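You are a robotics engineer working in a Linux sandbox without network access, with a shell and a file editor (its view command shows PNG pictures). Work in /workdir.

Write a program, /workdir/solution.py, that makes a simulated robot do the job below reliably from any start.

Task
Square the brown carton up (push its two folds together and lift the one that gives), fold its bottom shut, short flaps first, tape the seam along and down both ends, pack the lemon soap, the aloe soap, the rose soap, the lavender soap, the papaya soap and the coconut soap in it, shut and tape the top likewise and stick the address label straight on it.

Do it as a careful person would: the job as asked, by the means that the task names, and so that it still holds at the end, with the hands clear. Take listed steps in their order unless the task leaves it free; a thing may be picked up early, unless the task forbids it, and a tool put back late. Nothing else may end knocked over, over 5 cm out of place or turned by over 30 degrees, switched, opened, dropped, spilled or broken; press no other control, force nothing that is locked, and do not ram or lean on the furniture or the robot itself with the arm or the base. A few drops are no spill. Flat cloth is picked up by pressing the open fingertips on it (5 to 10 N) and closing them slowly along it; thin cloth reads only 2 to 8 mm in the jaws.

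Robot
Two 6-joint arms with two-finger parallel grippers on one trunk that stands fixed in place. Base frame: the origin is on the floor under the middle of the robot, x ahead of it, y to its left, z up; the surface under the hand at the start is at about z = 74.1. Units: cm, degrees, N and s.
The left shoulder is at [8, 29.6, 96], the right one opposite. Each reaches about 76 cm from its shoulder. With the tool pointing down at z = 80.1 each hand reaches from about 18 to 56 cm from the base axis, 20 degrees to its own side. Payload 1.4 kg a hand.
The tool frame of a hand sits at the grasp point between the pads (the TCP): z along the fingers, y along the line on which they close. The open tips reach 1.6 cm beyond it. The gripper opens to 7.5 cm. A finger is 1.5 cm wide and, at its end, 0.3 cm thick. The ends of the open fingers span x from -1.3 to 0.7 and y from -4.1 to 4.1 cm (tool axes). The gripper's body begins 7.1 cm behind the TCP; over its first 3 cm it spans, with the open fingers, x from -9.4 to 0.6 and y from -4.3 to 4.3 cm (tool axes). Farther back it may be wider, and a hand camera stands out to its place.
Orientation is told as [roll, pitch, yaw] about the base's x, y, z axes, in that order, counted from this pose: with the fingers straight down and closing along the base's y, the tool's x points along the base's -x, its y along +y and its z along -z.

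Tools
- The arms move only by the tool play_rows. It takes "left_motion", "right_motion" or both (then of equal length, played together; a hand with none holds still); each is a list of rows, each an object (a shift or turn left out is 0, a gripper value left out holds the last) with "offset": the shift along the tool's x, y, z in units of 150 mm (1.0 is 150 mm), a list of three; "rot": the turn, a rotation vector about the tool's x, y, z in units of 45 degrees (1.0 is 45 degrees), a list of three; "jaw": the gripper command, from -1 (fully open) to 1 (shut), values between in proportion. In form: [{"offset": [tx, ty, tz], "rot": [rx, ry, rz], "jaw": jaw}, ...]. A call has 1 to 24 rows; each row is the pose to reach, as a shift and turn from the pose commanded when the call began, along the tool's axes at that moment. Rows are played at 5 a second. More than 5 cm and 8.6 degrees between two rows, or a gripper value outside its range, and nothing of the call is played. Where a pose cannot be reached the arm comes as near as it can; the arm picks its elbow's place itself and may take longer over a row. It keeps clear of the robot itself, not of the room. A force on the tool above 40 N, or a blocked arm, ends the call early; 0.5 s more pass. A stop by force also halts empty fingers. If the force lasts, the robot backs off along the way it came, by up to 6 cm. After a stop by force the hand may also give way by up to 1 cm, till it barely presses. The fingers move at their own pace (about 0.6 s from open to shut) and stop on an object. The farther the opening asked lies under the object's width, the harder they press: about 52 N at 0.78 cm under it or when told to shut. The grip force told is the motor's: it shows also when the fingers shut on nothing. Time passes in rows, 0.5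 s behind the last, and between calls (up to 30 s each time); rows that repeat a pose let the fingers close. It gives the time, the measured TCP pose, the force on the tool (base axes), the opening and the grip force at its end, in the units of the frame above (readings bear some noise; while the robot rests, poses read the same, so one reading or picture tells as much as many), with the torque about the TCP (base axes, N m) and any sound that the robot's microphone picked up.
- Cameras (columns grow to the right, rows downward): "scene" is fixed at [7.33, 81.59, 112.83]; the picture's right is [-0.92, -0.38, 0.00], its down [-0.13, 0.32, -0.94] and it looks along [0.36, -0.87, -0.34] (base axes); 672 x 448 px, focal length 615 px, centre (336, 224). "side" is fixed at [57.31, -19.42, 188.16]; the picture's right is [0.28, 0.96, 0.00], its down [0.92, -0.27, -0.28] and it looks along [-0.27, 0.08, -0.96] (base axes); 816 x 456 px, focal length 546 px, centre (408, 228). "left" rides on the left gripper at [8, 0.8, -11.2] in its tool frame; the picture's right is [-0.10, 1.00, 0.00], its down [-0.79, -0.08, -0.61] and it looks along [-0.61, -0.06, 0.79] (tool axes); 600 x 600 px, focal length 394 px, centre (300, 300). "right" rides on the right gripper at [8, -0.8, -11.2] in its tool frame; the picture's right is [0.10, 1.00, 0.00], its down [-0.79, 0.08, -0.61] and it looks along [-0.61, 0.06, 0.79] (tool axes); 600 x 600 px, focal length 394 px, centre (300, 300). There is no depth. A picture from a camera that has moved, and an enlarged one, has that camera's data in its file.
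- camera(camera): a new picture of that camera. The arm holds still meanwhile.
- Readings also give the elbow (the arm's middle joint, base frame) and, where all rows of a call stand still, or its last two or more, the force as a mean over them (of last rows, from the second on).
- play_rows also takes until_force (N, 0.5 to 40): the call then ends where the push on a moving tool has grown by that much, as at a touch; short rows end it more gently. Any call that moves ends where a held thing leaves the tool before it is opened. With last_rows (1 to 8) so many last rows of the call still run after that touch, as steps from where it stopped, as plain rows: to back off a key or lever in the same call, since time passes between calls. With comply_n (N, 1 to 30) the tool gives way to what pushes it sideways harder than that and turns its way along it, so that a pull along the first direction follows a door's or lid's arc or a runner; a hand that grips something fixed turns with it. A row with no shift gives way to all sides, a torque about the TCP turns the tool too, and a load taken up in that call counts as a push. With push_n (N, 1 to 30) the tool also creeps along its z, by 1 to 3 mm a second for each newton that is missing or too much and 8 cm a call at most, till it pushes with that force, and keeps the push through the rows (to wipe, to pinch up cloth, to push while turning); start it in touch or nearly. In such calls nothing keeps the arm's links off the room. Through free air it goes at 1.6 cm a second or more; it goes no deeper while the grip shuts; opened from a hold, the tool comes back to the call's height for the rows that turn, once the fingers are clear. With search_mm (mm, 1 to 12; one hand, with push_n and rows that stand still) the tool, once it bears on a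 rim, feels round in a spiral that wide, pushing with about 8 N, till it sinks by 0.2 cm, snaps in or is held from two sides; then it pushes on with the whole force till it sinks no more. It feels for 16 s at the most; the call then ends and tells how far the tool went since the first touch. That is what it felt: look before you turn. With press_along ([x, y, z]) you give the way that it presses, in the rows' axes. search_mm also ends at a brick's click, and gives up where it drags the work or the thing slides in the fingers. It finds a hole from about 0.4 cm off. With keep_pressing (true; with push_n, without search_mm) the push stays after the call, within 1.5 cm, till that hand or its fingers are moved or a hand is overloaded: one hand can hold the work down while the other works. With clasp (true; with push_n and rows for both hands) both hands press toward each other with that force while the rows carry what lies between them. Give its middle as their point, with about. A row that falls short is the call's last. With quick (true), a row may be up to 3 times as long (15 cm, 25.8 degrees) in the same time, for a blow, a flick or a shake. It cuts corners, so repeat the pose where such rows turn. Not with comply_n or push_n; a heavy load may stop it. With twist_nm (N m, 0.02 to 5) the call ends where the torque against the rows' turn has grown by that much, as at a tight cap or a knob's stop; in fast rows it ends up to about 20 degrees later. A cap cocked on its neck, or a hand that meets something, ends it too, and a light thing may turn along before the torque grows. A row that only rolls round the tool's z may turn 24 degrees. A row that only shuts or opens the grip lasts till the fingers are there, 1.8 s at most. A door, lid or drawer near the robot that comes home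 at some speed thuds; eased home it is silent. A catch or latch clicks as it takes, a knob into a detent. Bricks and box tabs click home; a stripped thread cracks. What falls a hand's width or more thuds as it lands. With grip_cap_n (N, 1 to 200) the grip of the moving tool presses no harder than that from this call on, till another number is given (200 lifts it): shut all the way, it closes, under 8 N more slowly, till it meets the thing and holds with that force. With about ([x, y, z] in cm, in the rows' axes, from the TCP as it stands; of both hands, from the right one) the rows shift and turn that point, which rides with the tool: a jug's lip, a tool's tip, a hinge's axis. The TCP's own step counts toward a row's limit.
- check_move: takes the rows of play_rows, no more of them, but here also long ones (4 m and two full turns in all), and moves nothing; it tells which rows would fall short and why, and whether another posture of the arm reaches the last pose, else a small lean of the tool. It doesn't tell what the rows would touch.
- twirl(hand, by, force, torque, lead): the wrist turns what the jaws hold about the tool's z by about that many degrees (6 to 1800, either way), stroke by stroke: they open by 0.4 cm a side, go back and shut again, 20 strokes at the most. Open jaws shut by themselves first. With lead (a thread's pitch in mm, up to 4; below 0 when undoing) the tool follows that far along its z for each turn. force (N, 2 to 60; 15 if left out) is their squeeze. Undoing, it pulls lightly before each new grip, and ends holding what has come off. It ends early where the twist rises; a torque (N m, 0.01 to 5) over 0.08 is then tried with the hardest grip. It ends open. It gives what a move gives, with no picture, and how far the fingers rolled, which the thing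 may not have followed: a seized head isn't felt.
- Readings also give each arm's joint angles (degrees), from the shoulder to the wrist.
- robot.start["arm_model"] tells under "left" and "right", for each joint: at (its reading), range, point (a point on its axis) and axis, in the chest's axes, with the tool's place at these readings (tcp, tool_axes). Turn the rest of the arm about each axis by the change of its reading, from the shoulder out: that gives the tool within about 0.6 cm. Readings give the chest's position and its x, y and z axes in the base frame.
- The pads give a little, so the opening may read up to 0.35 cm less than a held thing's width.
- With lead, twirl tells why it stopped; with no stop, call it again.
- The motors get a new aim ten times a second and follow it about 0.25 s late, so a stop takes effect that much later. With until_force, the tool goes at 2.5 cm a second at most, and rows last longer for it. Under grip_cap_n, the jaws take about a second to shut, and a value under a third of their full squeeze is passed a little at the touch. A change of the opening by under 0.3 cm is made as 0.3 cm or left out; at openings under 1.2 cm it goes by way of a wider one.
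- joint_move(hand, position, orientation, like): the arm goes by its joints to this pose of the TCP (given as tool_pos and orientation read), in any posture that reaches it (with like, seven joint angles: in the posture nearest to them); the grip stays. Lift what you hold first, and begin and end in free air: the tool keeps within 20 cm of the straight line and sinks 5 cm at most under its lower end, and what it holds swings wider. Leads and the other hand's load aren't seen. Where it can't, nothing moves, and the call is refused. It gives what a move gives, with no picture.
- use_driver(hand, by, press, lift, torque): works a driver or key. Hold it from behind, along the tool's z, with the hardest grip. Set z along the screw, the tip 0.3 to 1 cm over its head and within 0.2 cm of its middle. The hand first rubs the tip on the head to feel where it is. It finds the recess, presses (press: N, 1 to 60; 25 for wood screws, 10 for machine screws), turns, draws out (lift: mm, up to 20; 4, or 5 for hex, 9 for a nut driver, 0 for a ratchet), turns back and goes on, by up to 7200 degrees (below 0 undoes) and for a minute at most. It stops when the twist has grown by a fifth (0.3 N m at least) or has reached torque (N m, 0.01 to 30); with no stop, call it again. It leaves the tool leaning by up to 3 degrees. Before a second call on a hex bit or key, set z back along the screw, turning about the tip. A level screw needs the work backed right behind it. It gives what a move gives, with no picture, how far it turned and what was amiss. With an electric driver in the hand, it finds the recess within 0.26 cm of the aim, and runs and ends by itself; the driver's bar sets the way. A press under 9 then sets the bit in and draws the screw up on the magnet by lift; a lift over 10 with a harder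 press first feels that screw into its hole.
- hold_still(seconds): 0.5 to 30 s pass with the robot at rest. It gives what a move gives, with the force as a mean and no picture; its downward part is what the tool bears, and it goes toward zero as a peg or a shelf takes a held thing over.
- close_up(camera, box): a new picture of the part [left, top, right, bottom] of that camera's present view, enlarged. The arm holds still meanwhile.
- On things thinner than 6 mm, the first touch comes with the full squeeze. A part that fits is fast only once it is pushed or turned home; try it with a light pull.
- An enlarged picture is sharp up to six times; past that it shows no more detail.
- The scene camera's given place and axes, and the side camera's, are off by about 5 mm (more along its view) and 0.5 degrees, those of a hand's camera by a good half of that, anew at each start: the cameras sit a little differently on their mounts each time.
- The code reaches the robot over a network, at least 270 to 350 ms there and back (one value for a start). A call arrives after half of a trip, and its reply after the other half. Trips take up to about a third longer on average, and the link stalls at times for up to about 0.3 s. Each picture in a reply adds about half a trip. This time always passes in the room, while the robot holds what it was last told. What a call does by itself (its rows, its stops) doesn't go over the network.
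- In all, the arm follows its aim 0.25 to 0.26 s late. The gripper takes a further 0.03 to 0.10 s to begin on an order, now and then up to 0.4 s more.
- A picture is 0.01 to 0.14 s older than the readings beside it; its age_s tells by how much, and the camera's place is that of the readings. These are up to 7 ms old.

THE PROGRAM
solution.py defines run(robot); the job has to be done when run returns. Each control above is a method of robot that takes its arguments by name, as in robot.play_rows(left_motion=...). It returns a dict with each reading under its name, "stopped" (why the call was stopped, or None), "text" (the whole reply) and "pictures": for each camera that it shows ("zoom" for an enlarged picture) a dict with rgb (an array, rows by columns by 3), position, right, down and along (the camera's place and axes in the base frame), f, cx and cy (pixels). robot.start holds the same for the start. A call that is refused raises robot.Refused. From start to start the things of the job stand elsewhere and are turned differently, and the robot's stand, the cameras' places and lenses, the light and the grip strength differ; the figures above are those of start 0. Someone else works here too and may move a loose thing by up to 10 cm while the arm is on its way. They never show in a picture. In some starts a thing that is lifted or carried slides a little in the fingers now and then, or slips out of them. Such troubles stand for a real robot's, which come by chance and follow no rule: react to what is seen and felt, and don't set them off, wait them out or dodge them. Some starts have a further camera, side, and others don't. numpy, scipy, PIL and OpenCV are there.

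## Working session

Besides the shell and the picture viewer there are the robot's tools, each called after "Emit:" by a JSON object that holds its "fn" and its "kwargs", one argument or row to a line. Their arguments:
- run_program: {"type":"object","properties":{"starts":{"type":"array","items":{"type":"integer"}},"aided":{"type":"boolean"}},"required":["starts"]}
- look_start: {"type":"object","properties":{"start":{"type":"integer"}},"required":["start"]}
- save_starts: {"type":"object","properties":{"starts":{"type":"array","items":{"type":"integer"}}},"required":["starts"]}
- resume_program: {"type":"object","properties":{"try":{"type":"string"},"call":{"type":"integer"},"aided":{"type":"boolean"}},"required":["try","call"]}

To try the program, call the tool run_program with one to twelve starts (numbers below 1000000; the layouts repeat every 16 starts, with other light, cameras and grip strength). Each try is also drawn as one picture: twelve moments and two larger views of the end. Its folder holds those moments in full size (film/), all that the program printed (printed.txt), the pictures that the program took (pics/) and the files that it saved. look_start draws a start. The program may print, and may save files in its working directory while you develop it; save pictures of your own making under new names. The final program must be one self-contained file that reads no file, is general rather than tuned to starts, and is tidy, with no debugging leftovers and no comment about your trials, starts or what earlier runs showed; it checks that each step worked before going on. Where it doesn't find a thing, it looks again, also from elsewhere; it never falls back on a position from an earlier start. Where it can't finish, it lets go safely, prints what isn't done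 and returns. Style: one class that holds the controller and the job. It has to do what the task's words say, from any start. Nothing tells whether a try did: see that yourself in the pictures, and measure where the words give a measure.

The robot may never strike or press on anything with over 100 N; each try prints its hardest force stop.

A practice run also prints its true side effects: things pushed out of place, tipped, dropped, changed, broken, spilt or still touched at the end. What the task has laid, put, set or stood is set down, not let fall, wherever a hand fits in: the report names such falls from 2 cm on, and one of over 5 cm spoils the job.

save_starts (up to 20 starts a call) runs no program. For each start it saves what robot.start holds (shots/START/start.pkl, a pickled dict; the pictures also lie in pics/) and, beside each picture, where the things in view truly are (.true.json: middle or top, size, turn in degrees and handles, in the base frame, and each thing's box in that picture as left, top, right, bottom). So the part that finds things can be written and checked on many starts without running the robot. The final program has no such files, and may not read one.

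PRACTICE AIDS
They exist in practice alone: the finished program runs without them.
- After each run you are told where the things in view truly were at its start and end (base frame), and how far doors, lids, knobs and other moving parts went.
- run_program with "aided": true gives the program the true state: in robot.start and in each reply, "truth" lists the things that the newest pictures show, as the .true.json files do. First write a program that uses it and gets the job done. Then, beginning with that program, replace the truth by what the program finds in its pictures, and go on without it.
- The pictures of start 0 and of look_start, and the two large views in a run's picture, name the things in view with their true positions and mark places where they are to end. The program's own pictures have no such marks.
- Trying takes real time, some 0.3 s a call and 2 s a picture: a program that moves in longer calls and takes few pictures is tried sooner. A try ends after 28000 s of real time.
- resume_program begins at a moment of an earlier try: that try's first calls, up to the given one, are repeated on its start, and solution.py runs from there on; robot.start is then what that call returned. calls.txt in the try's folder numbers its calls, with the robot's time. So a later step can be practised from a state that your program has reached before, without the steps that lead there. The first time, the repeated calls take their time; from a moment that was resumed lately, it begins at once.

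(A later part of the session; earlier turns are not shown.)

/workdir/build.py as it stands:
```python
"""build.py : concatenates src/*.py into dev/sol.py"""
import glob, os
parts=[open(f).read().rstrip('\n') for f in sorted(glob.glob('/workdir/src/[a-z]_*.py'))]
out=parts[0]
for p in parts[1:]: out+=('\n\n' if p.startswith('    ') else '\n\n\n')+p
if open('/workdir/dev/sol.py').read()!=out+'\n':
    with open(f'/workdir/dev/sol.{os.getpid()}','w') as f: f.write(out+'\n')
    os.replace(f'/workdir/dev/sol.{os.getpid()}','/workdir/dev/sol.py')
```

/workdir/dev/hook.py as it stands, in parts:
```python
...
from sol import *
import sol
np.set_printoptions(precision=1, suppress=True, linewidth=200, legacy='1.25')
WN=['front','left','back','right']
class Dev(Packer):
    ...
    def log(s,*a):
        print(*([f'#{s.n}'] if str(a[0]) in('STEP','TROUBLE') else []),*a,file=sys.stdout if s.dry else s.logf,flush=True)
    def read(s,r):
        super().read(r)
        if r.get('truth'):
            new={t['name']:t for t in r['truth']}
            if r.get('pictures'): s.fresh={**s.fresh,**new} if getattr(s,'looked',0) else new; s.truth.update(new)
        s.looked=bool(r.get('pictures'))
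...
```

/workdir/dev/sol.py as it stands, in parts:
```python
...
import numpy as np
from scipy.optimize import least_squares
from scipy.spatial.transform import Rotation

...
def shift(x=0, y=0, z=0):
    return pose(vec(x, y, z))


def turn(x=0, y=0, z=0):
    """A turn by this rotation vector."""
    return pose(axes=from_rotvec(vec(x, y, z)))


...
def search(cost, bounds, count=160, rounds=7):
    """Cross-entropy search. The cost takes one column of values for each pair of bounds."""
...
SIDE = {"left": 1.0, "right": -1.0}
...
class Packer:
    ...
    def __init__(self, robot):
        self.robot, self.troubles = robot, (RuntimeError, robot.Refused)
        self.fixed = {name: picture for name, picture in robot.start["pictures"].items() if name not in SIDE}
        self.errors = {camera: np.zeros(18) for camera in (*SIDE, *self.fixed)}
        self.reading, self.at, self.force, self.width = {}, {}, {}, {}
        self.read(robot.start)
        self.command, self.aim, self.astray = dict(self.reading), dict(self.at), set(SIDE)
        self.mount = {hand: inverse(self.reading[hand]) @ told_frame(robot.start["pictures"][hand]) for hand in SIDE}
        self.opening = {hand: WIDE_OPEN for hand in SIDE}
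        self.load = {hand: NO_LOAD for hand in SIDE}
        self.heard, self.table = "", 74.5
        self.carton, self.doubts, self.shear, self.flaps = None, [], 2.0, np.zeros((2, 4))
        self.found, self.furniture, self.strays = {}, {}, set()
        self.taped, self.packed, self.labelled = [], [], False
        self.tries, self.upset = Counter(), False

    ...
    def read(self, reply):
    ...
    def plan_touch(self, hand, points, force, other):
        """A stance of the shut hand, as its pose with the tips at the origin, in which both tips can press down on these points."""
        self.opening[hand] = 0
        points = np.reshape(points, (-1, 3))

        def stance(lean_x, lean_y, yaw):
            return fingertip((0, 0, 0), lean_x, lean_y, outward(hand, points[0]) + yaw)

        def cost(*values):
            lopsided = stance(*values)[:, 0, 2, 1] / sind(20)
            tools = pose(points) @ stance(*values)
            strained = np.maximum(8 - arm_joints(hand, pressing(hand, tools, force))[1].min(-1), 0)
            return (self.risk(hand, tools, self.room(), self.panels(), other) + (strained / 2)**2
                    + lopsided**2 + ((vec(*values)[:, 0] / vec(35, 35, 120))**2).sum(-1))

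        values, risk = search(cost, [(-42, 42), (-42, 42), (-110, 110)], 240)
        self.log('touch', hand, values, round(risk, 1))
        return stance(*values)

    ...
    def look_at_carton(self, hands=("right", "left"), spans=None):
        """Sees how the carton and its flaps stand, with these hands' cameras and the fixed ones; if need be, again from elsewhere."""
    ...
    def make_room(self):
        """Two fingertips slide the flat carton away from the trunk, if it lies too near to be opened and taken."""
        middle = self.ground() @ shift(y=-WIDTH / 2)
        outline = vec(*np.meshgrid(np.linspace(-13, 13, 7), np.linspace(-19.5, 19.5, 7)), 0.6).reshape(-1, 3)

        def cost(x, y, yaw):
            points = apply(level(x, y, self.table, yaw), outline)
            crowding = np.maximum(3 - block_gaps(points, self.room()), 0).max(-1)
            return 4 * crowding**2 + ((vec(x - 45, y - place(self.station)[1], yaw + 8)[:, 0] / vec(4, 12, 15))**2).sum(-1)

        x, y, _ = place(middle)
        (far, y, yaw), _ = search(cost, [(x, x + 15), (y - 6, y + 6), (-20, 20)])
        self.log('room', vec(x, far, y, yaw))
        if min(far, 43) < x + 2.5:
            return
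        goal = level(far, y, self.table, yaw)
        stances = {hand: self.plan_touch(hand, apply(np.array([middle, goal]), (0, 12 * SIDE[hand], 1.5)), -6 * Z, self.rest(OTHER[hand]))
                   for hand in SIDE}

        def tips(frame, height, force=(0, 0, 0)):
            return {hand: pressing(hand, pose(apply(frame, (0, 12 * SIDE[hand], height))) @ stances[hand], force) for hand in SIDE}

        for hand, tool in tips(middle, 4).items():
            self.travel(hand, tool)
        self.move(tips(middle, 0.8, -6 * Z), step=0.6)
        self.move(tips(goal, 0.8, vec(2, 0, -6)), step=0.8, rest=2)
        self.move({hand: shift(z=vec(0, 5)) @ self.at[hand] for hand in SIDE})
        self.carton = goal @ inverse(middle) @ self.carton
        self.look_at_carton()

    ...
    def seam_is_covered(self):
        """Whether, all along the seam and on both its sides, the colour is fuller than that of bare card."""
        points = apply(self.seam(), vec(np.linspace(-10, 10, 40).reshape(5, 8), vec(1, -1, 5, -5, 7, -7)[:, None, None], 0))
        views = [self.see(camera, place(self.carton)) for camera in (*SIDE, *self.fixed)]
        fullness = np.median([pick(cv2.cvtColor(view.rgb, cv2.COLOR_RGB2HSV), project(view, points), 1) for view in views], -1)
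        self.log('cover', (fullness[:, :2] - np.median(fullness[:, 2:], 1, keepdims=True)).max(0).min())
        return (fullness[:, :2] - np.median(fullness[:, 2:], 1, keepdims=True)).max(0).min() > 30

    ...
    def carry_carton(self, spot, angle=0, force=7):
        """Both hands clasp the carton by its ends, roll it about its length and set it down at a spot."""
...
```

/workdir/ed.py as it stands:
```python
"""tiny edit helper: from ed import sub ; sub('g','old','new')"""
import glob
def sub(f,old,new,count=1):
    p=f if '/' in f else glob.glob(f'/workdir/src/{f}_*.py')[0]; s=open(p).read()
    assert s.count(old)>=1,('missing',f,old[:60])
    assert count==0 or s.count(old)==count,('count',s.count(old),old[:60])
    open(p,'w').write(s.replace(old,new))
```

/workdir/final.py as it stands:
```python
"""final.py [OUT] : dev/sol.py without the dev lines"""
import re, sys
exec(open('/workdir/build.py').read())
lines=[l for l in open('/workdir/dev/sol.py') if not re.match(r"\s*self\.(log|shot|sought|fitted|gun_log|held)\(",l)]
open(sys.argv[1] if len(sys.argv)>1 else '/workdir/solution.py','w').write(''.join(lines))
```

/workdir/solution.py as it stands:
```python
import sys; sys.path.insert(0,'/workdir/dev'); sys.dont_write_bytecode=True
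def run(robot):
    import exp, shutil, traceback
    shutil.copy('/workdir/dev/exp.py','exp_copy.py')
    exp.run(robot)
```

```bash
cd /workdir && cat > tmp/e1.py <<'EOF'
import sys,re,glob; sys.path.insert(0,'/workdir')
from ed import sub
for f in glob.glob('/workdir/src/[e-l]_*.py'):
    if f.split('/')[-1][0] in 'jk': continue
    t=open(f).read()
    t=t.replace(', risk = search(',', _ = search(').replace('round(risk, 1)','round(_, 1)')
    open(f,'w').write(t)
sub('e','(RuntimeError, robot.Refused)','(RuntimeError, ValueError, robot.Refused)')
sub('e','''        self.taped, self.packed, self.labelled = [], [], False
''','''        self.station = self.packing_spot = self.gun_home = self.gun_ready = self.carrying_grasp = self.label_aside = None
        self.taped, self.packed, self.labelled = [], [], False
''')
sub('i','''        self.log('cover', (fullness[:, :2] - np.median(fullness[:, 2:], 1, keepdims=True)).max(0).min())
        return (fullness[:, :2] - np.median(fullness[:, 2:], 1, keepdims=True)).max(0).min() > 30''',
'''        excess = fullness[:, :2] - np.median(fullness[:, 2:], 1, keepdims=True)
        self.log('cover', excess.max(0).min())
        return excess.max(0).min() > 30''')
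EOF
python3 tmp/e1.py; python3 final.py tmp/clean.py; python3 -m pyflakes tmp/clean.py 2>&1 | head; cat > tmp/lint.py <<'EOF'
import ast,re,sys
src=open('/workdir/tmp/clean.py').read(); t=ast.parse(src)
words=re.findall(r'\w+',src)
from collections import Counter
c=Counter(words)
for n in ast.walk(t):
    if isinstance(n,ast.FunctionDef):
        if c[n.name]<2: print('unused def',n.name)
        st={x.id for x in ast.walk(n) if isinstance(x,ast.Name) and isinstance(x.ctx,ast.Store)}|{a.arg for a in n.args.args}
        ld={x.id for x in ast.walk(n) if isinstance(x,ast.Name) and isinstance(x.ctx,ast.Load)}
        if st-ld-{'_','self'}: print(n.name,st-ld-{'_','self'})
for n in t.body:
    if isinstance(n,(ast.Assign,)):
        for x in ast.walk(n):
            if isinstance(x,ast.Name) and isinstance(x.ctx,ast.Store) and c[x.id]<2: print('unused',x.id)
    if isinstance(n,(ast.Import,ast.ImportFrom)):
        for a in n.names:
            if c[a.asname or a.name]<2: print('unused import',a.name)
L=src.split('\n'); print(len(L),'lines; >130:',sum(len(l)>130 for l in L),'>140:',sum(len(l)>140 for l in L), '>120:',sum(len(l)>120 for l in L))
EOF
python3 tmp/lint.py; grep -n "self.force" tmp/clean.py
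```

```text
python3.13: No module named pyflakes
unused def __init__
unused import least_squares
1998 lines; >130: 28 >140: 5 >120: 85
721:        self.reading, self.at, self.force, self.width = {}, {}, {}, {}
748:                self.force[hand] = np.array(reply.get(hand + "_mean force", reply[hand + "_ft_force"]))
```

```bash
cd /workdir && cat > tmp/e1.py <<'EOF'
import sys,re,glob; sys.path.insert(0,'/workdir')
from ed import sub
sub('a','from scipy.optimize import least_squares\n','')
sub('e','self.reading, self.at, self.force, self.width = {}, {}, {}, {}','self.reading, self.at, self.width = {}, {}, {}')
sub('e','''                self.force[hand] = np.array(reply.get(hand + "_mean force", reply[hand + "_ft_force"]))\n''','')
t=open('/workdir/dev/hook.py').read()
t=t.replace("import sol\n","import sol\nfrom scipy.optimize import least_squares\n")
t=t.replace("""        super().read(r)
""","""        super().read(r)
        for h in SIDE:
            if h+'_ft_force' in r: s.__dict__.setdefault('force',{})[h]=np.array(r.get(h+'_mean force',r[h+'_ft_force']))
""")
open('/workdir/dev/hook.py','w').write(t)
EOF
python3 tmp/e1.py; cat build.py; cat > dev/exp.py <<'EOF'
from hook import *
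class Test(Dev):
    def tape(s,end):
        super().tape(end)
        if s.tries['tape',len(s.taped)-1,len(s.packed)]==1:
            s.log('INJECT'); s.carry_carton(shift(-3,4)@s.station@turn(z=-15)); s.look_at_carton(); s.carry_carton(s.station)
def run(robot):
    s=(Test if os.getcwd().endswith('104') else Dev)(robot); s.log(os.getcwd())
    s.run()
EOF
python3 final.py tmp/clean.py; python3 tmp/lint.py; awk 'length>135' tmp/clean.py | cut -c1-170
```

```text
"""build.py : concatenates src/*.py into dev/sol.py"""
import glob, os
parts=[open(f).read().rstrip('\n') for f in sorted(glob.glob('/workdir/src/[a-z]_*.py'))]
out=parts[0]
for p in parts[1:]: out+=('\n\n' if p.startswith('    ') else '\n\n\n')+p
if open('/workdir/dev/sol.py').read()!=out+'\n':
    with open(f'/workdir/dev/sol.{os.getpid()}','w') as f: f.write(out+'\n')
    os.replace(f'/workdir/dev/sol.{os.getpid()}','/workdir/dev/sol.py')
unused def __init__
1996 lines; >130: 28 >140: 5 >120: 85
    return {name: np.array([blend(way[leg], way[leg + 1], (row + 1) / count) for leg, count in enumerate(counts) for row in range(count)])
        arms = [arm_balls(hand, arm_joints(hand, self.at[hand])[0], self.opening[hand], NO_LOAD.balls) for hand in SIDE if hand != camera]
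        """A frame on the table, near a wished x and y and in the left arm's reach, where the carton has room with its length toward a point."""
            return crowding**2 + overhang**2 + ((norm(vec(x, y) - wish) / 5)**2 + np.maximum(np.hypot(x - 6, y - 30) - reach, 0)**2)[:, 0]
        stances = {hand: self.plan_touch(hand, apply(np.array([middle, goal]), (0, 12 * SIDE[hand], 1.5)), -6 * Z, self.rest(OTHER[hand]))
                hand, tip(hand, *arc[hand][:2], lean=lean), ROBOT_BLOCKS, self.room() + panels, self.rest(OTHER[hand]), 1), [(-15, 35)], 40, 3)
            strained = np.maximum(6 - arm_joints(hand, np.array([pressing(hand, tools[:, -1], forces[-1]), leaving(tools)]))[1].min(0), 0)
        self.move({"right": pressing("right", self.rolling(track), ahead + upward[:, None] * Z, apply(inverse(self.load["right"].grasp), ROLLER)),
        holder = pose(spot) @ self.plan_touch("left", spot, 5 * self.seam()[:3, 0] - 17 * Z, self.rolling([*ALONG_THE_SEAM, *PAST_THE_EDGE, CUTS[0]]))
            return self.risk(hand, tools, self.room() + [self.top()], panels, self.rest(OTHER[hand])) + np.abs(values[1][:, 0] - 45) / 30
            return (self.risk("left", np.concatenate([take, self.lifted("left", take)], 1), blocks, [under, *self.room(name)], clear=1.5)
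        stance = self.plan_touch("left", apply(goal, [(9, 0, 5), (0, 0, 0), (-4, -2, 2)]), -6 * Z, self.laying(vec(2, 0, -8), vec(10, 1, 8)))
            if name in SOAPS and (np.abs(apply(inverse(self.carton), self.found[name][:3])) < (LENGTH / 2, WIDTH / 2, HALF_HEIGHT)).all():
```

Emit:
{"fn": "run_program", "kwargs": {
  "starts": [104,105,106,107,108,109,110,111],
  "aided": true
}}

```text
start 104: the program ran to its end; ended at 161 s after 71 calls; force stops 0; side effects: none; picture: runs/092_start104/film.png
truly, at the start (base frame, cm): brown carton middle [44.8, 3.8, 73.8], turned -92.0 degrees; lemon soap middle [54.9, 39.3, 76.1], turned -79.0 degrees; brown carton inside top [40.3, 3.9, 81.9], turned -92.0 degrees; aloe soap middle [56.7, 30.8, 76.1], turned -79.0 degrees; rose soap middle [64.6, 41.3, 76.1], turned -79.0 degrees; lavender soap middle [66.4, 32.8, 76.1], turned -79.0 degrees; papaya soap middle [74.3, 43.2, 76.1], turned -79.0 degrees; coconut soap middle [76.1, 34.7, 76.1], turned -79.0 degrees; address label middle [47.0, -47.2, 82.2], turned -92.0 degrees; brown carton front bottom flap middle [35.7, 4.1, 73.8], turned to 0.0 degrees (shut 90.0, open 0.0); brown carton left bottom flap middle [36.2, 7.1, 74.4], turned to 0.0 degrees (shut 90.0, open 0.0); brown carton back bottom flap middle [35.1, -11.9, 74.7], turned to 0.0 degrees (shut 90.0, open 0.0); brown carton right bottom flap middle [35.4, -14.9, 74.0], turned to -0.0 degrees (shut 90.0, open 0.0); brown carton left wall middle [44.9, 6.8, 74.4], turned to 2.0 degrees (shut 90.0, open 0.0); brown carton back wall middle [44.2, -12.2, 74.7], turned to 178.0 degrees (shut 90.0, open 0.0); brown carton right wall middle [44.1, -15.2, 74.0], turned to 2.0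 degrees (shut 90.0, open 0.0)
truly, at the end (base frame, cm): brown carton middle [44.8, 3.8, 73.8], turned -92.0 degrees; lemon soap middle [54.9, 39.3, 76.1], turned -79.0 degrees; brown carton inside top [40.3, 3.9, 81.9], turned -92.0 degrees; aloe soap middle [56.7, 30.8, 76.1], turned -79.0 degrees; rose soap middle [64.6, 41.3, 76.1], turned -79.0 degrees; lavender soap middle [66.4, 32.8, 76.1], turned -79.0 degrees; papaya soap middle [74.3, 43.2, 76.1], turned -79.0 degrees; coconut soap middle [76.1, 34.7, 76.1], turned -79.0 degrees; address label middle [47.0, -47.2, 82.2], turned -92.0 degrees; red tape gun middle [45.9, -33.2, 77.6], turned -2.0 degrees; packing tool board middle [45.8, -40.8, 74.1], turned -92.0 degrees; brown carton right bottom flap middle [35.4, -14.9, 74.0], turned to -0.0 degrees (shut 90.0, open 0.0); brown carton back bottom flap middle [35.1, -11.9, 74.7], turned to 0.0 degrees (shut 90.0, open 0.0); label feeder middle [49.6, -47.3, 78.4], turned -92.0 degrees; brown carton right wall middle [44.1, -15.2, 74.0], turned to 2.0 degrees (shut 90.0, open 0.0); brown carton back wall middle [44.2, -12.2, 74.7], turned to 178.0 degrees (shut 90.0, open 0.0)
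truly, parts that move: brown carton front bottom flap turns from 90 (shut) to 0 (open) degrees: 0 at the start, 0 to 0 on the way, 0 at the end; brown carton left bottom flap turns from 90 (shut) to 0 (open) degrees: 0 at the start, 0 to 0 on the way, 0 at the end; brown carton back bottom flap turns from 90 (shut) to 0 (open) degrees: 0 at the start, 0 to 0 on the way, 0 at the end; brown carton right bottom flap turns from 90 (shut) to 0 (open) degrees: -0 at the start, -0 to -0 on the way, -0 at the end; brown carton left wall turns from 90 (shut) to 0 (open) degrees: 2 at the start, 2 to 2 on the way, 2 at the end; brown carton back wall turns from 90 (shut) to 0 (open) degrees: 178 at the start, 178 to 178 on the way, 178 at the end; brown carton right wall turns from 90 (shut) to 0 (open) degrees: 2 at the start, 2 to 2 on the way, 2 at the end; brown carton left top flap turns from 90 (shut) to 0 (open) degrees: 0 at the start, 0 to 0 on the way, 0 at the end
Stopped: the papaya can't be found. Not done: the bottom, the lemon soap, the aloe soap, the rose soap, the lavender soap, the papaya soap, the coconut soap, the top, the label.

start 105: the program ran to its end; ended at 2026 s after 1008 calls; force stops 0; side effects: none; picture: runs/092_start105/film.png
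truly, at the start (base frame, cm): brown carton middle [39.3, -3.3, 74.2], turned -87.0 degrees; lemon soap middle [47.9, 20.5, 76.7], turned 42.0 degrees; brown carton inside top [34.9, -3.5, 82.4], turned -87.0 degrees; aloe soap middle [54.1, 26.2, 76.7], turned 42.0 degrees; rose soap middle [40.7, 28.4, 76.7], turned 42.0 degrees; lavender soap middle [46.9, 34.0, 76.7], turned 42.0 degrees; papaya soap middle [33.5, 36.3, 76.7], turned 42.0 degrees; coconut soap middle [39.7, 41.9, 76.7], turned 42.0 degrees; address label middle [46.0, -53.9, 82.6], turned -87.0 degrees; soap board middle [44.2, 30.8, 74.6], turned 42.0 degrees; brown carton left bottom flap middle [30.4, -0.7, 74.9], turned to 0.0 degrees (shut 90.0, open 0.0); brown carton front bottom flap middle [30.2, -3.7, 74.2], turned to 0.0 degrees (shut 90.0, open 0.0); brown carton back bottom flap middle [31.1, -19.7, 75.2], turned to 0.0 degrees (shut 90.0, open 0.0); brown carton left wall middle [39.2, -0.2, 74.9], turned to 2.0 degrees (shut 90.0, open 0.0); brown carton right bottom flap middle [31.6, -22.7, 74.5], turned to -0.0 degrees (shut 90.0, open 0.0); brown carton back wall middle [40.2, -19.2, 75.2], turned to 178.0 degrees (shut 90.0, open 0.0)
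truly, at the end (base frame, cm): brown carton middle [46.4, -3.1, 79.3], turned -47.0 degrees; lemon soap middle [47.0, -10.6, 76.2], turned 43.0 degrees; brown carton inside top [40.4, -8.7, 74.8], turned -47.0 degrees; aloe soap middle [42.3, -14.7, 76.2], turned 44.0 degrees; rose soap middle [41.4, -4.8, 76.2], turned 43.0 degrees; lavender soap middle [36.6, -9.0, 76.2], turned 39.0 degrees; papaya soap middle [44.4, -7.9, 79.2], turned 40.0 degrees; coconut soap middle [40.5, -12.3, 79.2], turned 42.0 degrees; address label middle [37.7, -11.7, 84.5], turned 43.0 degrees; brown carton back top flap middle [37.5, -11.6, 84.3], turned to 90.2 degrees (shut 90.0, open 0.0); brown carton back wall middle [34.5, -14.3, 79.3], turned to 90.2 degrees (shut 90.0, open 0.0); red tape gun middle [43.3, -40.1, 78.0], turned 4.0 degrees; brown carton right top flap middle [45.3, -13.9, 83.9], turned to 89.9 degrees (shut 90.0, open 0.0); soap board middle [44.2, 30.8, 74.6], turned 42.0 degrees; brown carton right wall middle [48.1, -16.9, 79.3], turned to 89.8 degrees (shut 90.0, open 0.0); brown carton left top flap middle [35.6, -3.5, 83.9], turned to 89.9 degrees (shut 90.0, open 0.0)
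truly, parts that move: brown carton left bottom flap turns from 90 (shut) to 0 (open) degrees: 0 at the start, -0.3 to 161.3 on the way, 89.7 at the end; brown carton front bottom flap turns from 90 (shut) to 0 (open) degrees: 0 at the start, -1.1 to 90.7 on the way, 90 at the end; brown carton back bottom flap turns from 90 (shut) to 0 (open) degrees: 0 at the start, -12.3 to 90.7 on the way, 90 at the end; brown carton left wall turns from 90 (shut) to 0 (open) degrees: 2 at the start, 2 to 135 on the way, 89.8 at the end; brown carton right bottom flap turns from 90 (shut) to 0 (open) degrees: -0 at the start, -2.9 to 160.9 on the way, 89.7 at the end; brown carton back wall turns from 90 (shut) to 0 (open) degrees: 178 at the start, 45 to 178 on the way, 90.2 at the end; brown carton left top flap turns from 90 (shut) to 0 (open) degrees: 0 at the start, -0.6 to 139 on the way, 89.9 at the end; brown carton front top flap turns from 90 (shut) to 0 (open) degrees: 0 at the start, 0 to 90.3 on the way, 90.2 at the end

start 106: the program ran to its end; ended at 2033 s after 1003 calls; force stops 0; side effects: none; picture: runs/092_start106/film.png
truly, at the start (base frame, cm): brown carton middle [40.1, 2.7, 75.4], turned -107.0 degrees; lemon soap middle [30.9, 36.9, 77.8], turned -105.0 degrees; brown carton inside top [35.8, 4.0, 83.5], turned -107.0 degrees; aloe soap middle [28.6, 28.0, 77.8], turned -105.0 degrees; rose soap middle [40.9, 34.3, 77.8], turned -105.0 degrees; lavender soap middle [38.6, 25.4, 77.8], turned -105.0 degrees; papaya soap middle [51.0, 31.7, 77.8], turned -105.0 degrees; coconut soap middle [48.6, 22.8, 77.8], turned -105.0 degrees; address label middle [39.8, -53.0, 83.8], turned -95.0 degrees; brown carton back bottom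 flap middle [26.5, -9.8, 76.3], turned to 0.0 degrees (shut 90.0, open 0.0); soap board middle [39.2, 30.0, 75.7], turned -105.0 degrees; brown carton back wall middle [35.3, -12.6, 76.3], turned to 178.0 degrees (shut 90.0, open 0.0); brown carton front bottom flap middle [31.3, 5.4, 75.4], turned to 0.0 degrees (shut 90.0, open 0.0); brown carton left bottom flap middle [32.6, 8.2, 76.0], turned to 0.0 degrees (shut 90.0, open 0.0); brown carton left wall middle [41.0, 5.5, 76.0], turned to 2.0 degrees (shut 90.0, open 0.0); brown carton back top flap middle [44.0, -15.3, 76.3], turned to 0.0 degrees (shut 90.0, open 0.0)
truly, at the end (base frame, cm): brown carton middle [47.5, -3.0, 80.4], turned -46.0 degrees; lemon soap middle [48.3, -11.3, 77.5], turned -136.0 degrees; aloe soap middle [44.1, -15.6, 77.5], turned -137.0 degrees; rose soap middle [43.3, -6.1, 77.3], turned -135.0 degrees; lavender soap middle [39.2, -10.3, 77.3], turned -135.0 degrees; papaya soap middle [46.0, -8.7, 80.5], turned -136.0 degrees; coconut soap middle [41.4, -12.7, 80.5], turned -137.0 degrees; address label middle [38.4, -11.2, 85.7], turned 44.0 degrees; red tape gun middle [39.0, -39.2, 79.2], turned -6.0 degrees; soap board middle [39.2, 30.0, 75.7], turned -105.0 degrees; brown carton back top flap middle [38.7, -11.6, 85.5], turned to 90.2 degrees (shut 90.0, open 0.0); brown carton back wall middle [35.8, -14.5, 80.4], turned to 90.2 degrees (shut 90.0, open 0.0); brown carton right top flap middle [46.6, -13.8, 85.1], turned to 89.9 degrees (shut 90.0, open 0.0); packing tool board middle [38.9, -46.5, 75.7], turned -95.0 degrees; brown carton right wall middle [49.4, -16.8, 80.4], turned to 89.8 degrees (shut 90.0, open 0.0); label feeder middle [42.4, -53.3, 80.0], turned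 -95.0 degrees
truly, parts that move: brown carton back bottom flap turns from 90 (shut) to 0 (open) degrees: 0 at the start, -12.2 to 90.5 on the way, 90 at the end; brown carton back wall turns from 90 (shut) to 0 (open) degrees: 178 at the start, 45 to 178 on the way, 90.2 at the end; brown carton front bottom flap turns from 90 (shut) to 0 (open) degrees: 0 at the start, 0 to 90.6 on the way, 90 at the end; brown carton left bottom flap turns from 90 (shut) to 0 (open) degrees: 0 at the start, -1.1 to 157.7 on the way, 89.7 at the end; brown carton left wall turns from 90 (shut) to 0 (open) degrees: 2 at the start, 2 to 135 on the way, 89.8 at the end; brown carton back top flap turns from 90 (shut) to 0 (open) degrees: 0 at the start, -0.5 to 90.3 on the way, 90.2 at the end; brown carton left top flap turns from 90 (shut) to 0 (open) degrees: 0 at the start, -1.4 to 172 on the way, 96.2 at the end; brown carton right bottom flap turns from 90 (shut) to 0 (open) degrees: -0 at the start, -1.2 to 154.4 on the way, 89.7 at the end

start 107: the program ran to its end; ended at 2142 s after 1030 calls; force stops 0; side effects: none; picture: runs/092_start107/film.png
truly, at the start (base frame, cm): brown carton middle [36.6, -11.3, 75.4], turned -96.0 degrees; lemon soap middle [47.1, 11.0, 77.7], turned 7.0 degrees; brown carton inside top [32.1, -10.9, 83.6], turned -96.0 degrees; aloe soap middle [55.5, 12.0, 77.7], turned 7.0 degrees; rose soap middle [46.0, 20.9, 77.7], turned 7.0 degrees; lavender soap middle [54.4, 21.8, 77.7], turned 7.0 degrees; papaya soap middle [44.9, 30.7, 77.7], turned 7.0 degrees; coconut soap middle [53.2, 31.7, 77.7], turned 7.0 degrees; address label middle [35.5, -62.4, 83.8], turned -96.0 degrees; brown carton left bottom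 flap middle [28.2, -7.4, 76.1], turned to 0.0 degrees (shut 90.0, open 0.0); brown carton left wall middle [36.9, -8.3, 76.1], turned to 2.0 degrees (shut 90.0, open 0.0); brown carton front bottom flap middle [27.5, -10.4, 75.4], turned to 0.0 degrees (shut 90.0, open 0.0); brown carton left top flap middle [45.6, -9.2, 76.1], turned to 0.0 degrees (shut 90.0, open 0.0); brown carton front top flap middle [45.7, -12.2, 75.4], turned to 0.0 degrees (shut 90.0, open 0.0); brown carton back bottom flap middle [25.9, -26.3, 76.3], turned to 0.0 degrees (shut 90.0, open 0.0); brown carton back wall middle [35.0, -27.2, 76.3], turned to 178.0 degrees (shut 90.0, open 0.0)
truly, at the end (base frame, cm): brown carton middle [46.3, -3.4, 80.5], turned -49.0 degrees; lemon soap middle [47.0, -12.0, 77.3], turned 41.0 degrees; aloe soap middle [42.5, -15.9, 77.3], turned 41.0 degrees; rose soap middle [42.2, -6.7, 77.1], turned 41.0 degrees; lavender soap middle [37.8, -10.5, 77.2], turned -137.0 degrees; papaya soap middle [44.4, -8.9, 80.1], turned 41.0 degrees; coconut soap middle [40.2, -12.7, 80.1], turned -138.0 degrees; address label middle [37.2, -11.4, 85.8], turned 42.0 degrees; brown carton back top flap middle [37.1, -11.6, 85.5], turned to 90.3 degrees (shut 90.0, open 0.0); brown carton back wall middle [34.0, -14.2, 80.5], turned to 90.2 degrees (shut 90.0, open 0.0); brown carton right top flap middle [44.9, -14.2, 85.1], turned to 90.0 degrees (shut 90.0, open 0.0); red tape gun middle [34.8, -48.4, 79.2], turned -6.0 degrees; brown carton right wall middle [47.5, -17.3, 80.5], turned to 89.8 degrees (shut 90.0, open 0.0); brown carton front top flap middle [43.3, -6.1, 85.5], turned to 90.2 degrees (shut 90.0, open 0.0); brown carton left top flap middle [35.5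, -3.4, 84.4], turned to 99.9 degrees (shut 90.0, open 0.0); brown carton back bottom flap middle [37.1, -11.6, 75.4], turned to 90.0 degrees (shut 90.0, open 0.0)
truly, parts that move: brown carton left bottom flap turns from 90 (shut) to 0 (open) degrees: 0 at the start, -0.4 to 160.2 on the way, 89.7 at the end; brown carton left wall turns from 90 (shut) to 0 (open) degrees: 2 at the start, 2 to 135 on the way, 89.8 at the end; brown carton front bottom flap turns from 90 (shut) to 0 (open) degrees: 0 at the start, 0 to 90.6 on the way, 90 at the end; brown carton left top flap turns from 90 (shut) to 0 (open) degrees: 0 at the start, -1.5 to 163.5 on the way, 99.9 at the end; brown carton front top flap turns from 90 (shut) to 0 (open) degrees: 0 at the start, 0 to 90.3 on the way, 90.2 at the end; brown carton back bottom flap turns from 90 (shut) to 0 (open) degrees: 0 at the start, -13.4 to 90.5 on the way, 90 at the end; brown carton back wall turns from 90 (shut) to 0 (open) degrees: 178 at the start, 45 to 178 on the way, 90.2 at the end; brown carton back top flap turns from 90 (shut) to 0 (open) degrees: 0 at the start, -0.2 to 90.3 on the way, 90.3 at the end
pack: the fingers don't get down round the aloe

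start 108: the program ran to its end; ended at 2028 s after 1006 calls; force stops 0; side effects: none; picture: runs/092_start108/film.png
truly, at the start (base frame, cm): brown carton middle [36.4, 8.6, 75.2], turned -91.0 degrees; lemon soap middle [29.6, 29.0, 77.5], turned -9.0 degrees; brown carton inside top [31.9, 8.7, 83.4], turned -91.0 degrees; aloe soap middle [39.1, 27.4, 77.5], turned -9.0 degrees; rose soap middle [31.4, 39.8, 77.5], turned -9.0 degrees; lavender soap middle [40.9, 38.3, 77.5], turned -9.0 degrees; papaya soap middle [33.2, 50.7, 77.5], turned -9.0 degrees; coconut soap middle [42.7, 49.1, 77.5], turned -9.0 degrees; address label middle [39.1, -42.4, 83.7], turned -91.0 degrees; brown carton back bottom flap middle [26.9, -7.2, 76.2], turned to 0.0 degrees (shut 90.0, open 0.0); brown carton front bottom flap middle [27.3, 8.8, 75.2], turned to 0.0 degrees (shut 90.0, open 0.0); brown carton back wall middle [36.0, -7.4, 76.2], turned to 178.0 degrees (shut 90.0, open 0.0); brown carton left bottom flap middle [27.7, 11.8, 75.9], turned to 0.0 degrees (shut 90.0, open 0.0); brown carton left wall middle [36.5, 11.6, 75.9], turned to 2.0 degrees (shut 90.0, open 0.0); brown carton back top flap middle [45.1, -7.6, 76.2], turned to 0.0 degrees (shut 90.0, open 0.0); brown carton front top flap middle [45.5, 8.4, 75.2], turned to 0.0 degrees (shut 90.0, open 0.0)
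truly, at the end (base frame, cm): brown carton middle [46.0, 1.3, 80.3], turned -45.0 degrees; lemon soap middle [47.1, -6.2, 77.2], turned -136.0 degrees; brown carton inside top [40.3, -4.5, 75.8], turned -45.0 degrees; aloe soap middle [42.5, -10.3, 77.2], turned 43.0 degrees; rose soap middle [41.0, -1.1, 77.1], turned -137.0 degrees; lavender soap middle [36.3, -5.0, 77.2], turned -136.0 degrees; papaya soap middle [44.8, -3.8, 80.1], turned -138.0 degrees; coconut soap middle [40.4, -7.9, 80.1], turned -138.0 degrees; address label middle [36.7, -7.0, 85.6], turned 44.0 degrees; red tape gun middle [37.3, -28.3, 79.1], turned -1.0 degrees; label feeder middle [41.7, -42.4, 79.9], turned -91.0 degrees; soap board middle [36.0, 38.4, 75.6], turned -9.0 degrees; packing tool board middle [37.8, -36.0, 75.6], turned -91.0 degrees; brown carton back top flap middle [37.2, -7.3, 85.4], turned to 90.2 degrees (shut 90.0, open 0.0); brown carton back wall middle [34.3, -10.2, 80.3], turned to 89.3 degrees (shut 90.0, open 0.0); brown carton right top flap middle [45.3, -9.4, 85.0], turned to 89.9 degrees (shut 90.0, open 0.0)
truly, parts that move: brown carton back bottom flap turns from 90 (shut) to 0 (open) degrees: 0 at the start, -17.3 to 90.5 on the way, 90 at the end; brown carton front bottom flap turns from 90 (shut) to 0 (open) degrees: 0 at the start, -1.9 to 90.4 on the way, 90 at the end; brown carton back wall turns from 90 (shut) to 0 (open) degrees: 178 at the start, 45 to 178 on the way, 89.3 at the end; brown carton left bottom flap turns from 90 (shut) to 0 (open) degrees: 0 at the start, -0.7 to 152 on the way, 89.7 at the end; brown carton left wall turns from 90 (shut) to 0 (open) degrees: 2 at the start, 2 to 135 on the way, 90.7 at the end; brown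 carton back top flap turns from 90 (shut) to 0 (open) degrees: 0 at the start, -1.1 to 90.3 on the way, 90.2 at the end; brown carton front top flap turns from 90 (shut) to 0 (open) degrees: 0 at the start, 0 to 90.3 on the way, 90.2 at the end; brown carton left top flap turns from 90 (shut) to 0 (open) degrees: 0 at the start, -0.8 to 157.6 on the way, 96.2 at the end

start 109: the program ran to its end; ended at 2022 s after 996 calls; force stops 0; side effects: none; picture: runs/092_start109/film.png
truly, at the start (base frame, cm): brown carton middle [40.9, 5.7, 74.8], turned -88.0 degrees; lemon soap middle [32.9, 26.7, 77.3], turned 8.0 degrees; brown carton inside top [36.4, 5.5, 83.0], turned -88.0 degrees; aloe soap middle [41.2, 27.9, 77.3], turned 8.0 degrees; rose soap middle [31.5, 37.0, 77.3], turned 8.0 degrees; lavender soap middle [39.8, 38.2, 77.3], turned 8.0 degrees; papaya soap middle [30.0, 47.3, 77.3], turned 8.0 degrees; coconut soap middle [38.3, 48.5, 77.3], turned 8.0 degrees; address label middle [46.5, -45.1, 83.3], turned -88.0 degrees; brown carton front bottom flap middle [31.8, 5.4, 74.8], turned to 0.0 degrees (shut 90.0, open 0.0); brown carton left bottom flap middle [32.1, 8.4, 75.5], turned to 0.0 degrees (shut 90.0, open 0.0); brown carton back bottom flap middle [32.3, -10.6, 75.8], turned to 0.0 degrees (shut 90.0, open 0.0); brown carton left wall middle [40.8, 8.7, 75.5], turned to 2.0 degrees (shut 90.0, open 0.0); soap board middle [35.7, 37.0, 75.2], turned 8.0 degrees; brown carton back wall middle [41.4, -10.3, 75.8], turned to 178.0 degrees (shut 90.0, open 0.0); brown carton left top flap middle [49.5, 8.9, 75.5], turned to 0.0 degrees (shut 90.0, open 0.0)
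truly, at the end (base frame, cm): brown carton middle [45.7, -2.1, 79.9], turned -45.0 degrees; lemon soap middle [47.0, -10.6, 76.9], turned 44.0 degrees; brown carton inside top [39.9, -7.8, 75.4], turned -45.0 degrees; aloe soap middle [42.1, -14.2, 76.9], turned 45.0 degrees; rose soap middle [42.0, -5.2, 76.7], turned 46.0 degrees; lavender soap middle [35.8, -8.5, 76.8], turned -137.0 degrees; papaya soap middle [44.9, -7.1, 79.9], turned -138.0 degrees; coconut soap middle [40.1, -11.6, 79.9], turned -139.0 degrees; address label middle [36.8, -10.7, 85.2], turned 44.0 degrees; soap board middle [35.7, 37.0, 75.2], turned 8.0 degrees; brown carton back top flap middle [37.0, -10.8, 84.9], turned to 90.2 degrees (shut 90.0, open 0.0); brown carton back wall middle [34.1, -13.7, 79.9], turned to 90.3 degrees (shut 90.0, open 0.0); red tape gun middle [44.2, -31.3, 78.6], turned 2.0 degrees; brown carton right top flap middle [44.9, -12.9, 84.6], turned to 89.9 degrees (shut 90.0, open 0.0); packing tool board middle [44.8, -38.7, 75.2], turned -88.0 degrees; label feeder middle [49.1, -45.0, 79.5], turned -88.0 degrees
truly, parts that move: brown carton front bottom flap turns from 90 (shut) to 0 (open) degrees: 0 at the start, 0 to 90.4 on the way, 90 at the end; brown carton left bottom flap turns from 90 (shut) to 0 (open) degrees: 0 at the start, -1.7 to 161.4 on the way, 89.7 at the end; brown carton back bottom flap turns from 90 (shut) to 0 (open) degrees: 0 at the start, -15.6 to 90.4 on the way, 90 at the end; brown carton left wall turns from 90 (shut) to 0 (open) degrees: 2 at the start, 2 to 135 on the way, 89.7 at the end; brown carton back wall turns from 90 (shut) to 0 (open) degrees: 178 at the start, 45 to 178 on the way, 90.3 at the end; brown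 carton left top flap turns from 90 (shut) to 0 (open) degrees: 0 at the start, -1.1 to 138.2 on the way, 90 at the end; brown carton front top flap turns from 90 (shut) to 0 (open) degrees: 0 at the start, -2 to 90.3 on the way, 90.2 at the end; brown carton back top flap turns from 90 (shut) to 0 (open) degrees: 0 at the start, 0 to 90.3 on the way, 90.2 at the end

start 110: the program ran to its end; ended at 1236 s after 565 calls; force stops 0; side effects: none; picture: runs/092_start110/film.png
truly, at the start (base frame, cm): brown carton middle [44.8, 6.3, 75.2], turned -96.0 degrees; lemon soap middle [48.6, 46.8, 77.7], turned -123.0 degrees; brown carton inside top [40.3, 6.7, 83.4], turned -96.0 degrees; aloe soap middle [43.2, 38.7, 77.7], turned -123.0 degrees; rose soap middle [57.1, 41.2, 77.7], turned -123.0 degrees; lavender soap middle [51.8, 33.1, 77.7], turned -123.0 degrees; papaya soap middle [65.6, 35.5, 77.7], turned -123.0 degrees; coconut soap middle [60.3, 27.5, 77.7], turned -123.0 degrees; address label middle [42.0, -45.6, 83.7], turned -95.0 degrees; brown carton back bottom flap middle [34.0, -8.7, 76.2], turned to 0.0 degrees (shut 90.0, open 0.0); brown carton front bottom flap middle [35.7, 7.2, 75.2], turned to 0.0 degrees (shut 90.0, open 0.0); brown carton left bottom flap middle [36.4, 10.2, 75.9], turned to 0.0 degrees (shut 90.0, open 0.0); brown carton right bottom flap middle [34.1, -11.7, 75.5], turned to -0.0 degrees (shut 90.0, open 0.0); brown carton back wall middle [43.1, -9.6, 76.2], turned to 178.0 degrees (shut 90.0, open 0.0); brown carton left wall middle [45.1, 9.3, 75.9], turned to 2.0 degrees (shut 90.0, open 0.0); brown carton right wall middle [42.7, -12.7, 75.5], turned to 2.0 degrees (shut 90.0, open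 0.0)
truly, at the end (base frame, cm): brown carton middle [34.0, -14.8, 88.2], turned -46.0 degrees; lemon soap middle [48.6, 46.8, 77.7], turned -123.0 degrees; brown carton inside top [39.8, -9.1, 92.7], turned -46.0 degrees; aloe soap middle [43.2, 38.7, 77.7], turned -123.0 degrees; rose soap middle [57.1, 41.2, 77.7], turned -123.0 degrees; lavender soap middle [51.8, 33.1, 77.7], turned -123.0 degrees; papaya soap middle [65.6, 35.5, 77.7], turned -123.0 degrees; coconut soap middle [60.3, 27.5, 77.7], turned -123.0 degrees; address label middle [42.0, -45.6, 83.7], turned -95.0 degrees; brown carton front bottom flap middle [36.2, -12.6, 95.9], turned to 50.5 degrees (shut 90.0, open 0.0); brown carton right bottom flap middle [45.0, -14.3, 92.7], turned to 92.7 degrees (shut 90.0, open 0.0); red tape gun middle [27.7, -49.9, 79.1], turned 67.0 degrees; brown carton right wall middle [47.8, -17.2, 88.2], turned to 88.4 degrees (shut 90.0, open 0.0); brown carton front top flap middle [34.0, -14.7, 79.1], turned to 1.1 degrees (shut 90.0, open 0.0); packing tool board middle [41.0, -39.1, 75.6], turned -95.0 degrees; brown carton left bottom flap middle [34.9, -4.2, 92.5], turned to 95.6 degrees (shut 90.0, open 0.0)
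truly, parts that move: brown carton back bottom flap turns from 90 (shut) to 0 (open) degrees: 0 at the start, -9.4 to 87.7 on the way, 51.3 at the end; brown carton front bottom flap turns from 90 (shut) to 0 (open) degrees: 0 at the start, -1.8 to 86.1 on the way, 50.5 at the end; brown carton left bottom flap turns from 90 (shut) to 0 (open) degrees: 0 at the start, -1 to 157.1 on the way, 95.6 at the end; brown carton right bottom flap turns from 90 (shut) to 0 (open) degrees: -0 at the start, -1.6 to 152.5 on the way, 92.7 at the end; brown carton back wall turns from 90 (shut) to 0 (open) degrees: 178 at the start, 45 to 178 on the way, 91.6 at the end; brown carton left wall turns from 90 (shut) to 0 (open) degrees: 2 at the start, 2 to 135 on the way, 88.4 at the end; brown carton right wall turns from 90 (shut) to 0 (open) degrees: 2 at the start, 2 to 135 on the way, 88.4 at the end; brown carton left top flap turns from 90 (shut) to 0 (open) degrees: 0 at the start, -0.4 to 0 on the way, -0.4 at the end
tape: stopped in row 9 (right hand): the held thing left the tool; the commanded pose is now the measured one
shift_gun: the right arm can't reach that far
shift_gun: the right arm can't reach that far
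shift_gun: the right arm can't reach that far
shift_gun: the right arm can't reach that far
shift_gun: the right arm can't reach that far
shift_gun: the right arm can't reach that far
shift_gun: the right arm can't reach that far
Stopped: shift_gun keeps failing. Not done: the bottom, the lemon soap, the aloe soap, the rose soap, the lavender soap, the papaya soap, the coconut soap, the top, the label.

start 111: the program ran to its end; ended at 2037 s after 1020 calls; force stops 0; side effects: lavender soap was let fall 2 cm into its place; picture: runs/092_start111/film.png
truly, at the start (base frame, cm): brown carton middle [44.2, 7.4, 75.4], turned -94.0 degrees; lemon soap middle [38.8, 31.3, 77.6], turned -26.0 degrees; brown carton inside top [39.7, 7.6, 83.5], turned -94.0 degrees; aloe soap middle [46.4, 27.6, 77.6], turned -26.0 degrees; rose soap middle [43.1, 40.0, 77.6], turned -26.0 degrees; lavender soap middle [50.7, 36.2, 77.6], turned -26.0 degrees; papaya soap middle [47.4, 48.6, 77.6], turned -26.0 degrees; coconut soap middle [55.0, 44.8, 77.6], turned -26.0 degrees; address label middle [50.4, -50.9, 83.8], turned -83.0 degrees; brown carton back bottom flap middle [34.1, -8.0, 76.3], turned to 0.0 degrees (shut 90.0, open 0.0); brown carton front bottom flap middle [35.0, 7.9, 75.4], turned to 0.0 degrees (shut 90.0, open 0.0); brown carton left bottom flap middle [35.6, 10.9, 76.0], turned to 0.0 degrees (shut 90.0, open 0.0); brown carton right bottom flap middle [34.3, -11.1, 75.6], turned to -0.0 degrees (shut 90.0, open 0.0); brown carton back wall middle [43.2, -8.6, 76.3], turned to 178.0 degrees (shut 90.0, open 0.0); brown carton left wall middle [44.4, 10.4, 76.0], turned to 2.0 degrees (shut 90.0, open 0.0); brown carton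 right wall middle [43.0, -11.6, 75.6], turned to 2.0 degrees (shut 90.0, open 0.0)
truly, at the end (base frame, cm): brown carton middle [48.2, -3.2, 80.4], turned -48.0 degrees; lemon soap middle [48.6, -10.8, 77.3], turned -139.0 degrees; aloe soap middle [43.7, -14.9, 77.3], turned -138.0 degrees; rose soap middle [43.0, -5.2, 77.2], turned -134.0 degrees; lavender soap middle [37.9, -9.0, 77.3], turned -139.0 degrees; papaya soap middle [46.0, -8.3, 80.1], turned -137.0 degrees; coconut soap middle [40.7, -12.3, 80.1], turned -141.0 degrees; address label middle [39.1, -11.3, 85.7], turned 43.0 degrees; brown carton back top flap middle [39.0, -11.5, 85.5], turned to 90.2 degrees (shut 90.0, open 0.0); brown carton back wall middle [36.0, -14.2, 80.4], turned to 90.1 degrees (shut 90.0, open 0.0); red tape gun middle [46.3, -37.4, 79.2], turned 7.0 degrees; brown carton right top flap middle [46.9, -14.0, 85.1], turned to 89.9 degrees (shut 90.0, open 0.0); soap board middle [46.7, 37.6, 75.7], turned -26.0 degrees; brown carton right wall middle [49.6, -17.0, 80.4], turned to 89.9 degrees (shut 90.0, open 0.0); brown carton left top flap middle [37.3, -3.4, 85.1], turned to 89.9 degrees (shut 90.0, open 0.0); packing tool board middle [48.1, -44.7, 75.7], turned -83.0 degrees
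truly, parts that move: brown carton back bottom flap turns from 90 (shut) to 0 (open) degrees: 0 at the start, -7.8 to 90.4 on the way, 90 at the end; brown carton front bottom flap turns from 90 (shut) to 0 (open) degrees: 0 at the start, 0 to 90.5 on the way, 90 at the end; brown carton left bottom flap turns from 90 (shut) to 0 (open) degrees: 0 at the start, -5.9 to 156.6 on the way, 89.7 at the end; brown carton right bottom flap turns from 90 (shut) to 0 (open) degrees: -0 at the start, -2.3 to 149.2 on the way, 89.7 at the end; brown carton back wall turns from 90 (shut) to 0 (open) degrees: 178 at the start, 45 to 178 on the way, 90.1 at the end; brown carton left wall turns from 90 (shut) to 0 (open) degrees: 2 at the start, 2 to 135 on the way, 89.9 at the end; brown carton right wall turns from 90 (shut) to 0 (open) degrees: 2 at the start, 2 to 135 on the way, 89.9 at the end; brown carton left top flap turns from 90 (shut) to 0 (open) degrees: 0 at the start, -0.4 to 141.2 on the way, 89.9 at the end
```

```bash
cd /workdir; head -1 runs/092_start104/log.txt; grep -n "SEEK\|seek" runs/092_start104/log.txt | cut -c1-150; grep -n -B6 -A24 "held thing left" runs/092_start110/log.txt | cut -c1-190 | head -42
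```

```text
/workdir/runs/092_start104
34:#61 SEEK leaflet [64.9 -4.9 73.7 -2. ] q0.96 
35:#61 SEEK table edge [25.4 -4.2 73.4 -1.9] q0.98 
36:#61 SEEK label [ 47.1 -47.3  82.   -1.6] q0.98 err[ 0.  -0.1  0.1] 0.4
37:#61 SEEK gun [ 37.2 -34.7  77.   -2. ] q0.88 err[ 0.2 -0.1 -0.4] -0.0
38:#61 SEEK tool board [ 45.7 -40.6  74.6  -1.5  32.   25.8] q0.72 
39:#61 SEEK lemon [55.1 39.7 77.1 11.9  5.1  0. ] q0.95 err[ 0.2  0.3 -0.2] 0.9
40:#61 SEEK aloe [56.8 31.1 77.1 13.4  5.   0. ] q0.93 err[ 0.1  0.3 -0.3] 2.4
41:#61 SEEK rose [64.7 41.6 77.1 10.7  5.2  0. ] q0.87 err[ 0.1  0.3 -0.2] -0.3
42:#61 SEEK lavender [66.5 33.1 77.1 12.8  5.1  0. ] q0.92 err[ 0.1  0.2 -0.3] 1.8
43:#61 SEEK papaya [74.6 43.6 77.  11.6  5.1  0. ] q0.70 err[ 0.3  0.3 -0.3] 0.6
44:#62 t122 travel<seek |L [40.7 29.9 99.8] e[-0. 0.5 0.6] F[-1 0 0] w0.0  
45:#63 SEEK papaya [74.5 43.7 77.1 10.4  5.   0. ] q0.69 err[ 0.2  0.4 -0.3] -0.6
46:#65 t136 travel<seek |L [37. 44.3 96. ] e[0.1 -0.1 0.2] F[0 0 1] w0.0  
47:#66 SEEK papaya [74.2 43.5 77.  11.1  5.4  0. ] q0.68 err[-0.1  0.2 -0.3] 0.1
48:#68 t150 travel<seek |L [36.6 23.6 95.8] e[0.2 0. -0.2] F[0 -1 0] w0.0  
49:#69 SEEK papaya [55.  39.7 77.1 13.7  4.9  0. ] q0.63 err[-19.3  -3.5  -0.2] 2.7
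304-#367 t786 steer<pick_up |R [24.7 -48.2 81.9] e[0.3 -0.2 0.5] F[0 0 0] w5.5  
305-#368 t787 settle<steer |R [24.4 -47.9 81.3] e[0.3 -0.2 0.4] F[0 0 1] w5.5  
306-#369 t788 steer<pick_up |R [24.5 -48. 79.6] e[0.2 -0.2 0.4] F[0 1 -1] w5.5  
307-#370 t789 pick_up<take_gun |R [24.5 -48. 78.3] e[0.2 -0.2 0.4] F[1 0 1] w5.5  
308-#371 t791 grip<pick_up |R [24.5 -48.1 78.2] e[0.2 -0.3 0.3] F[0 1 0] w2.2  
309-#372 t793 pick_up<take_gun |R [24.4 -47.6 80.5] e[-0.1 0.3 -0.3] F[0 -1 -5] w2.2  
310:#373 t796 tape<attempt |R [24.7 -46.9 93.2] e[0.3 1. 12.3] F[0 0 0] w0.0 stopped in row 9 (right hand): the held thing left the tool; the commanded pose is now the measured one 
311:#373 TROUBLE stopped in row 9 (right hand): the held thing left the tool; the commanded pose is now the measured one
312-#373 STEP recover
313-#374 t797 withdraw<free_hand |R [24.3 -47.3 98.1] e[0.1 0.2 -0.5] F[-1 0 -1] w0.0  
314-#375 t799 withdraw<free_hand |L [33.4 17. 107.3] e[-0.3 -0.1 -0.9] F[-2 -1 0] w0.0  
315-#376 joint_move 
316-#377 t803 travel<look_for |R [11.2 -45.2 96.6] e[-0. 0. -0.1] F[-1 -1 0] w0.0  
317-#379 t806 travel<look_for |R [12.1 -52.3 94.9] e[0.1 0. 0. ] F[-1 0 0] w0.0  
318-#382 t817 travel<look_for |R [22.4 -43.4 101.5] e[-0.2 0.1 -0.6] F[1 0 0] w0.0  
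319-#383 SEEK gun [ 25.5 -58.6  78.7  66.3] q0.99 err[-0.1  0.1 -0. ] -0.7
320-#385 t828 travel<look_at_carton |R [30.5 -28.2 103.9] e[-0.1 0.2 -0. ] F[-1 1 0] w0.0  
321-#386 joint_move 
322-#387 t830 travel<look_at_carton |L [34.5 12.6 103.3] e[0.2 0.2 0.1] F[1 0 0] w0.0  
323-#391 FIT q0.82 C[39.8 -9.2 87.8] u134 z[  0.    0.  -57.3] sh89 bot[51 98 50 94] top[0 0 0 0] err[-0.1 -0.   0. ] 0.3 sh1 f[ 0.  2. -1.  1.]
324-#391 STEP shift_gun
325-  !! margin right -0.9 [ -51.9   20.3  107.7   58.6   78.  -118.9]
326-#393 t842 travel<pick_up |R [26. -55.9 86. ] e[-0.4 0.6 0.1] F[0 0 0] w5.5  
327-#394 SEEK gun [ 25.7 -58.8  78.6  65.7] q0.90 err[ 0.1 -0.1 -0.1] -1.3
328-  !! margin right -0.7 [ -51.9   21.5  108.8   56.2   78.  -118.7]
329-#395 t844 steer<pick_up |R [26.7 -56.7 81.9] e[0. 0.1 0.5] F[0 -1 1] w5.5  
330-  !! margin right -5.4 [ -52.2   26.3  112.    48.9   78.1 -123.4]
331-#396 t845 settle<steer |R [26.4 -56.5 81.3] e[-0.2 0.3 0.5] F[0 -1 0] w5.5  
332-  !! margin right -10.5 [ -52.3   26.2  112.    48.9   78.3 -128.5]
333-#396 t845 settle<steer |R [26.4 -56.5 81.3] e[-0.2 0.3 0.5] F[0 -1 0] w5.5  
334-#396 TROUBLE the right arm can't reach that far
335-#396 STEP recover
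```

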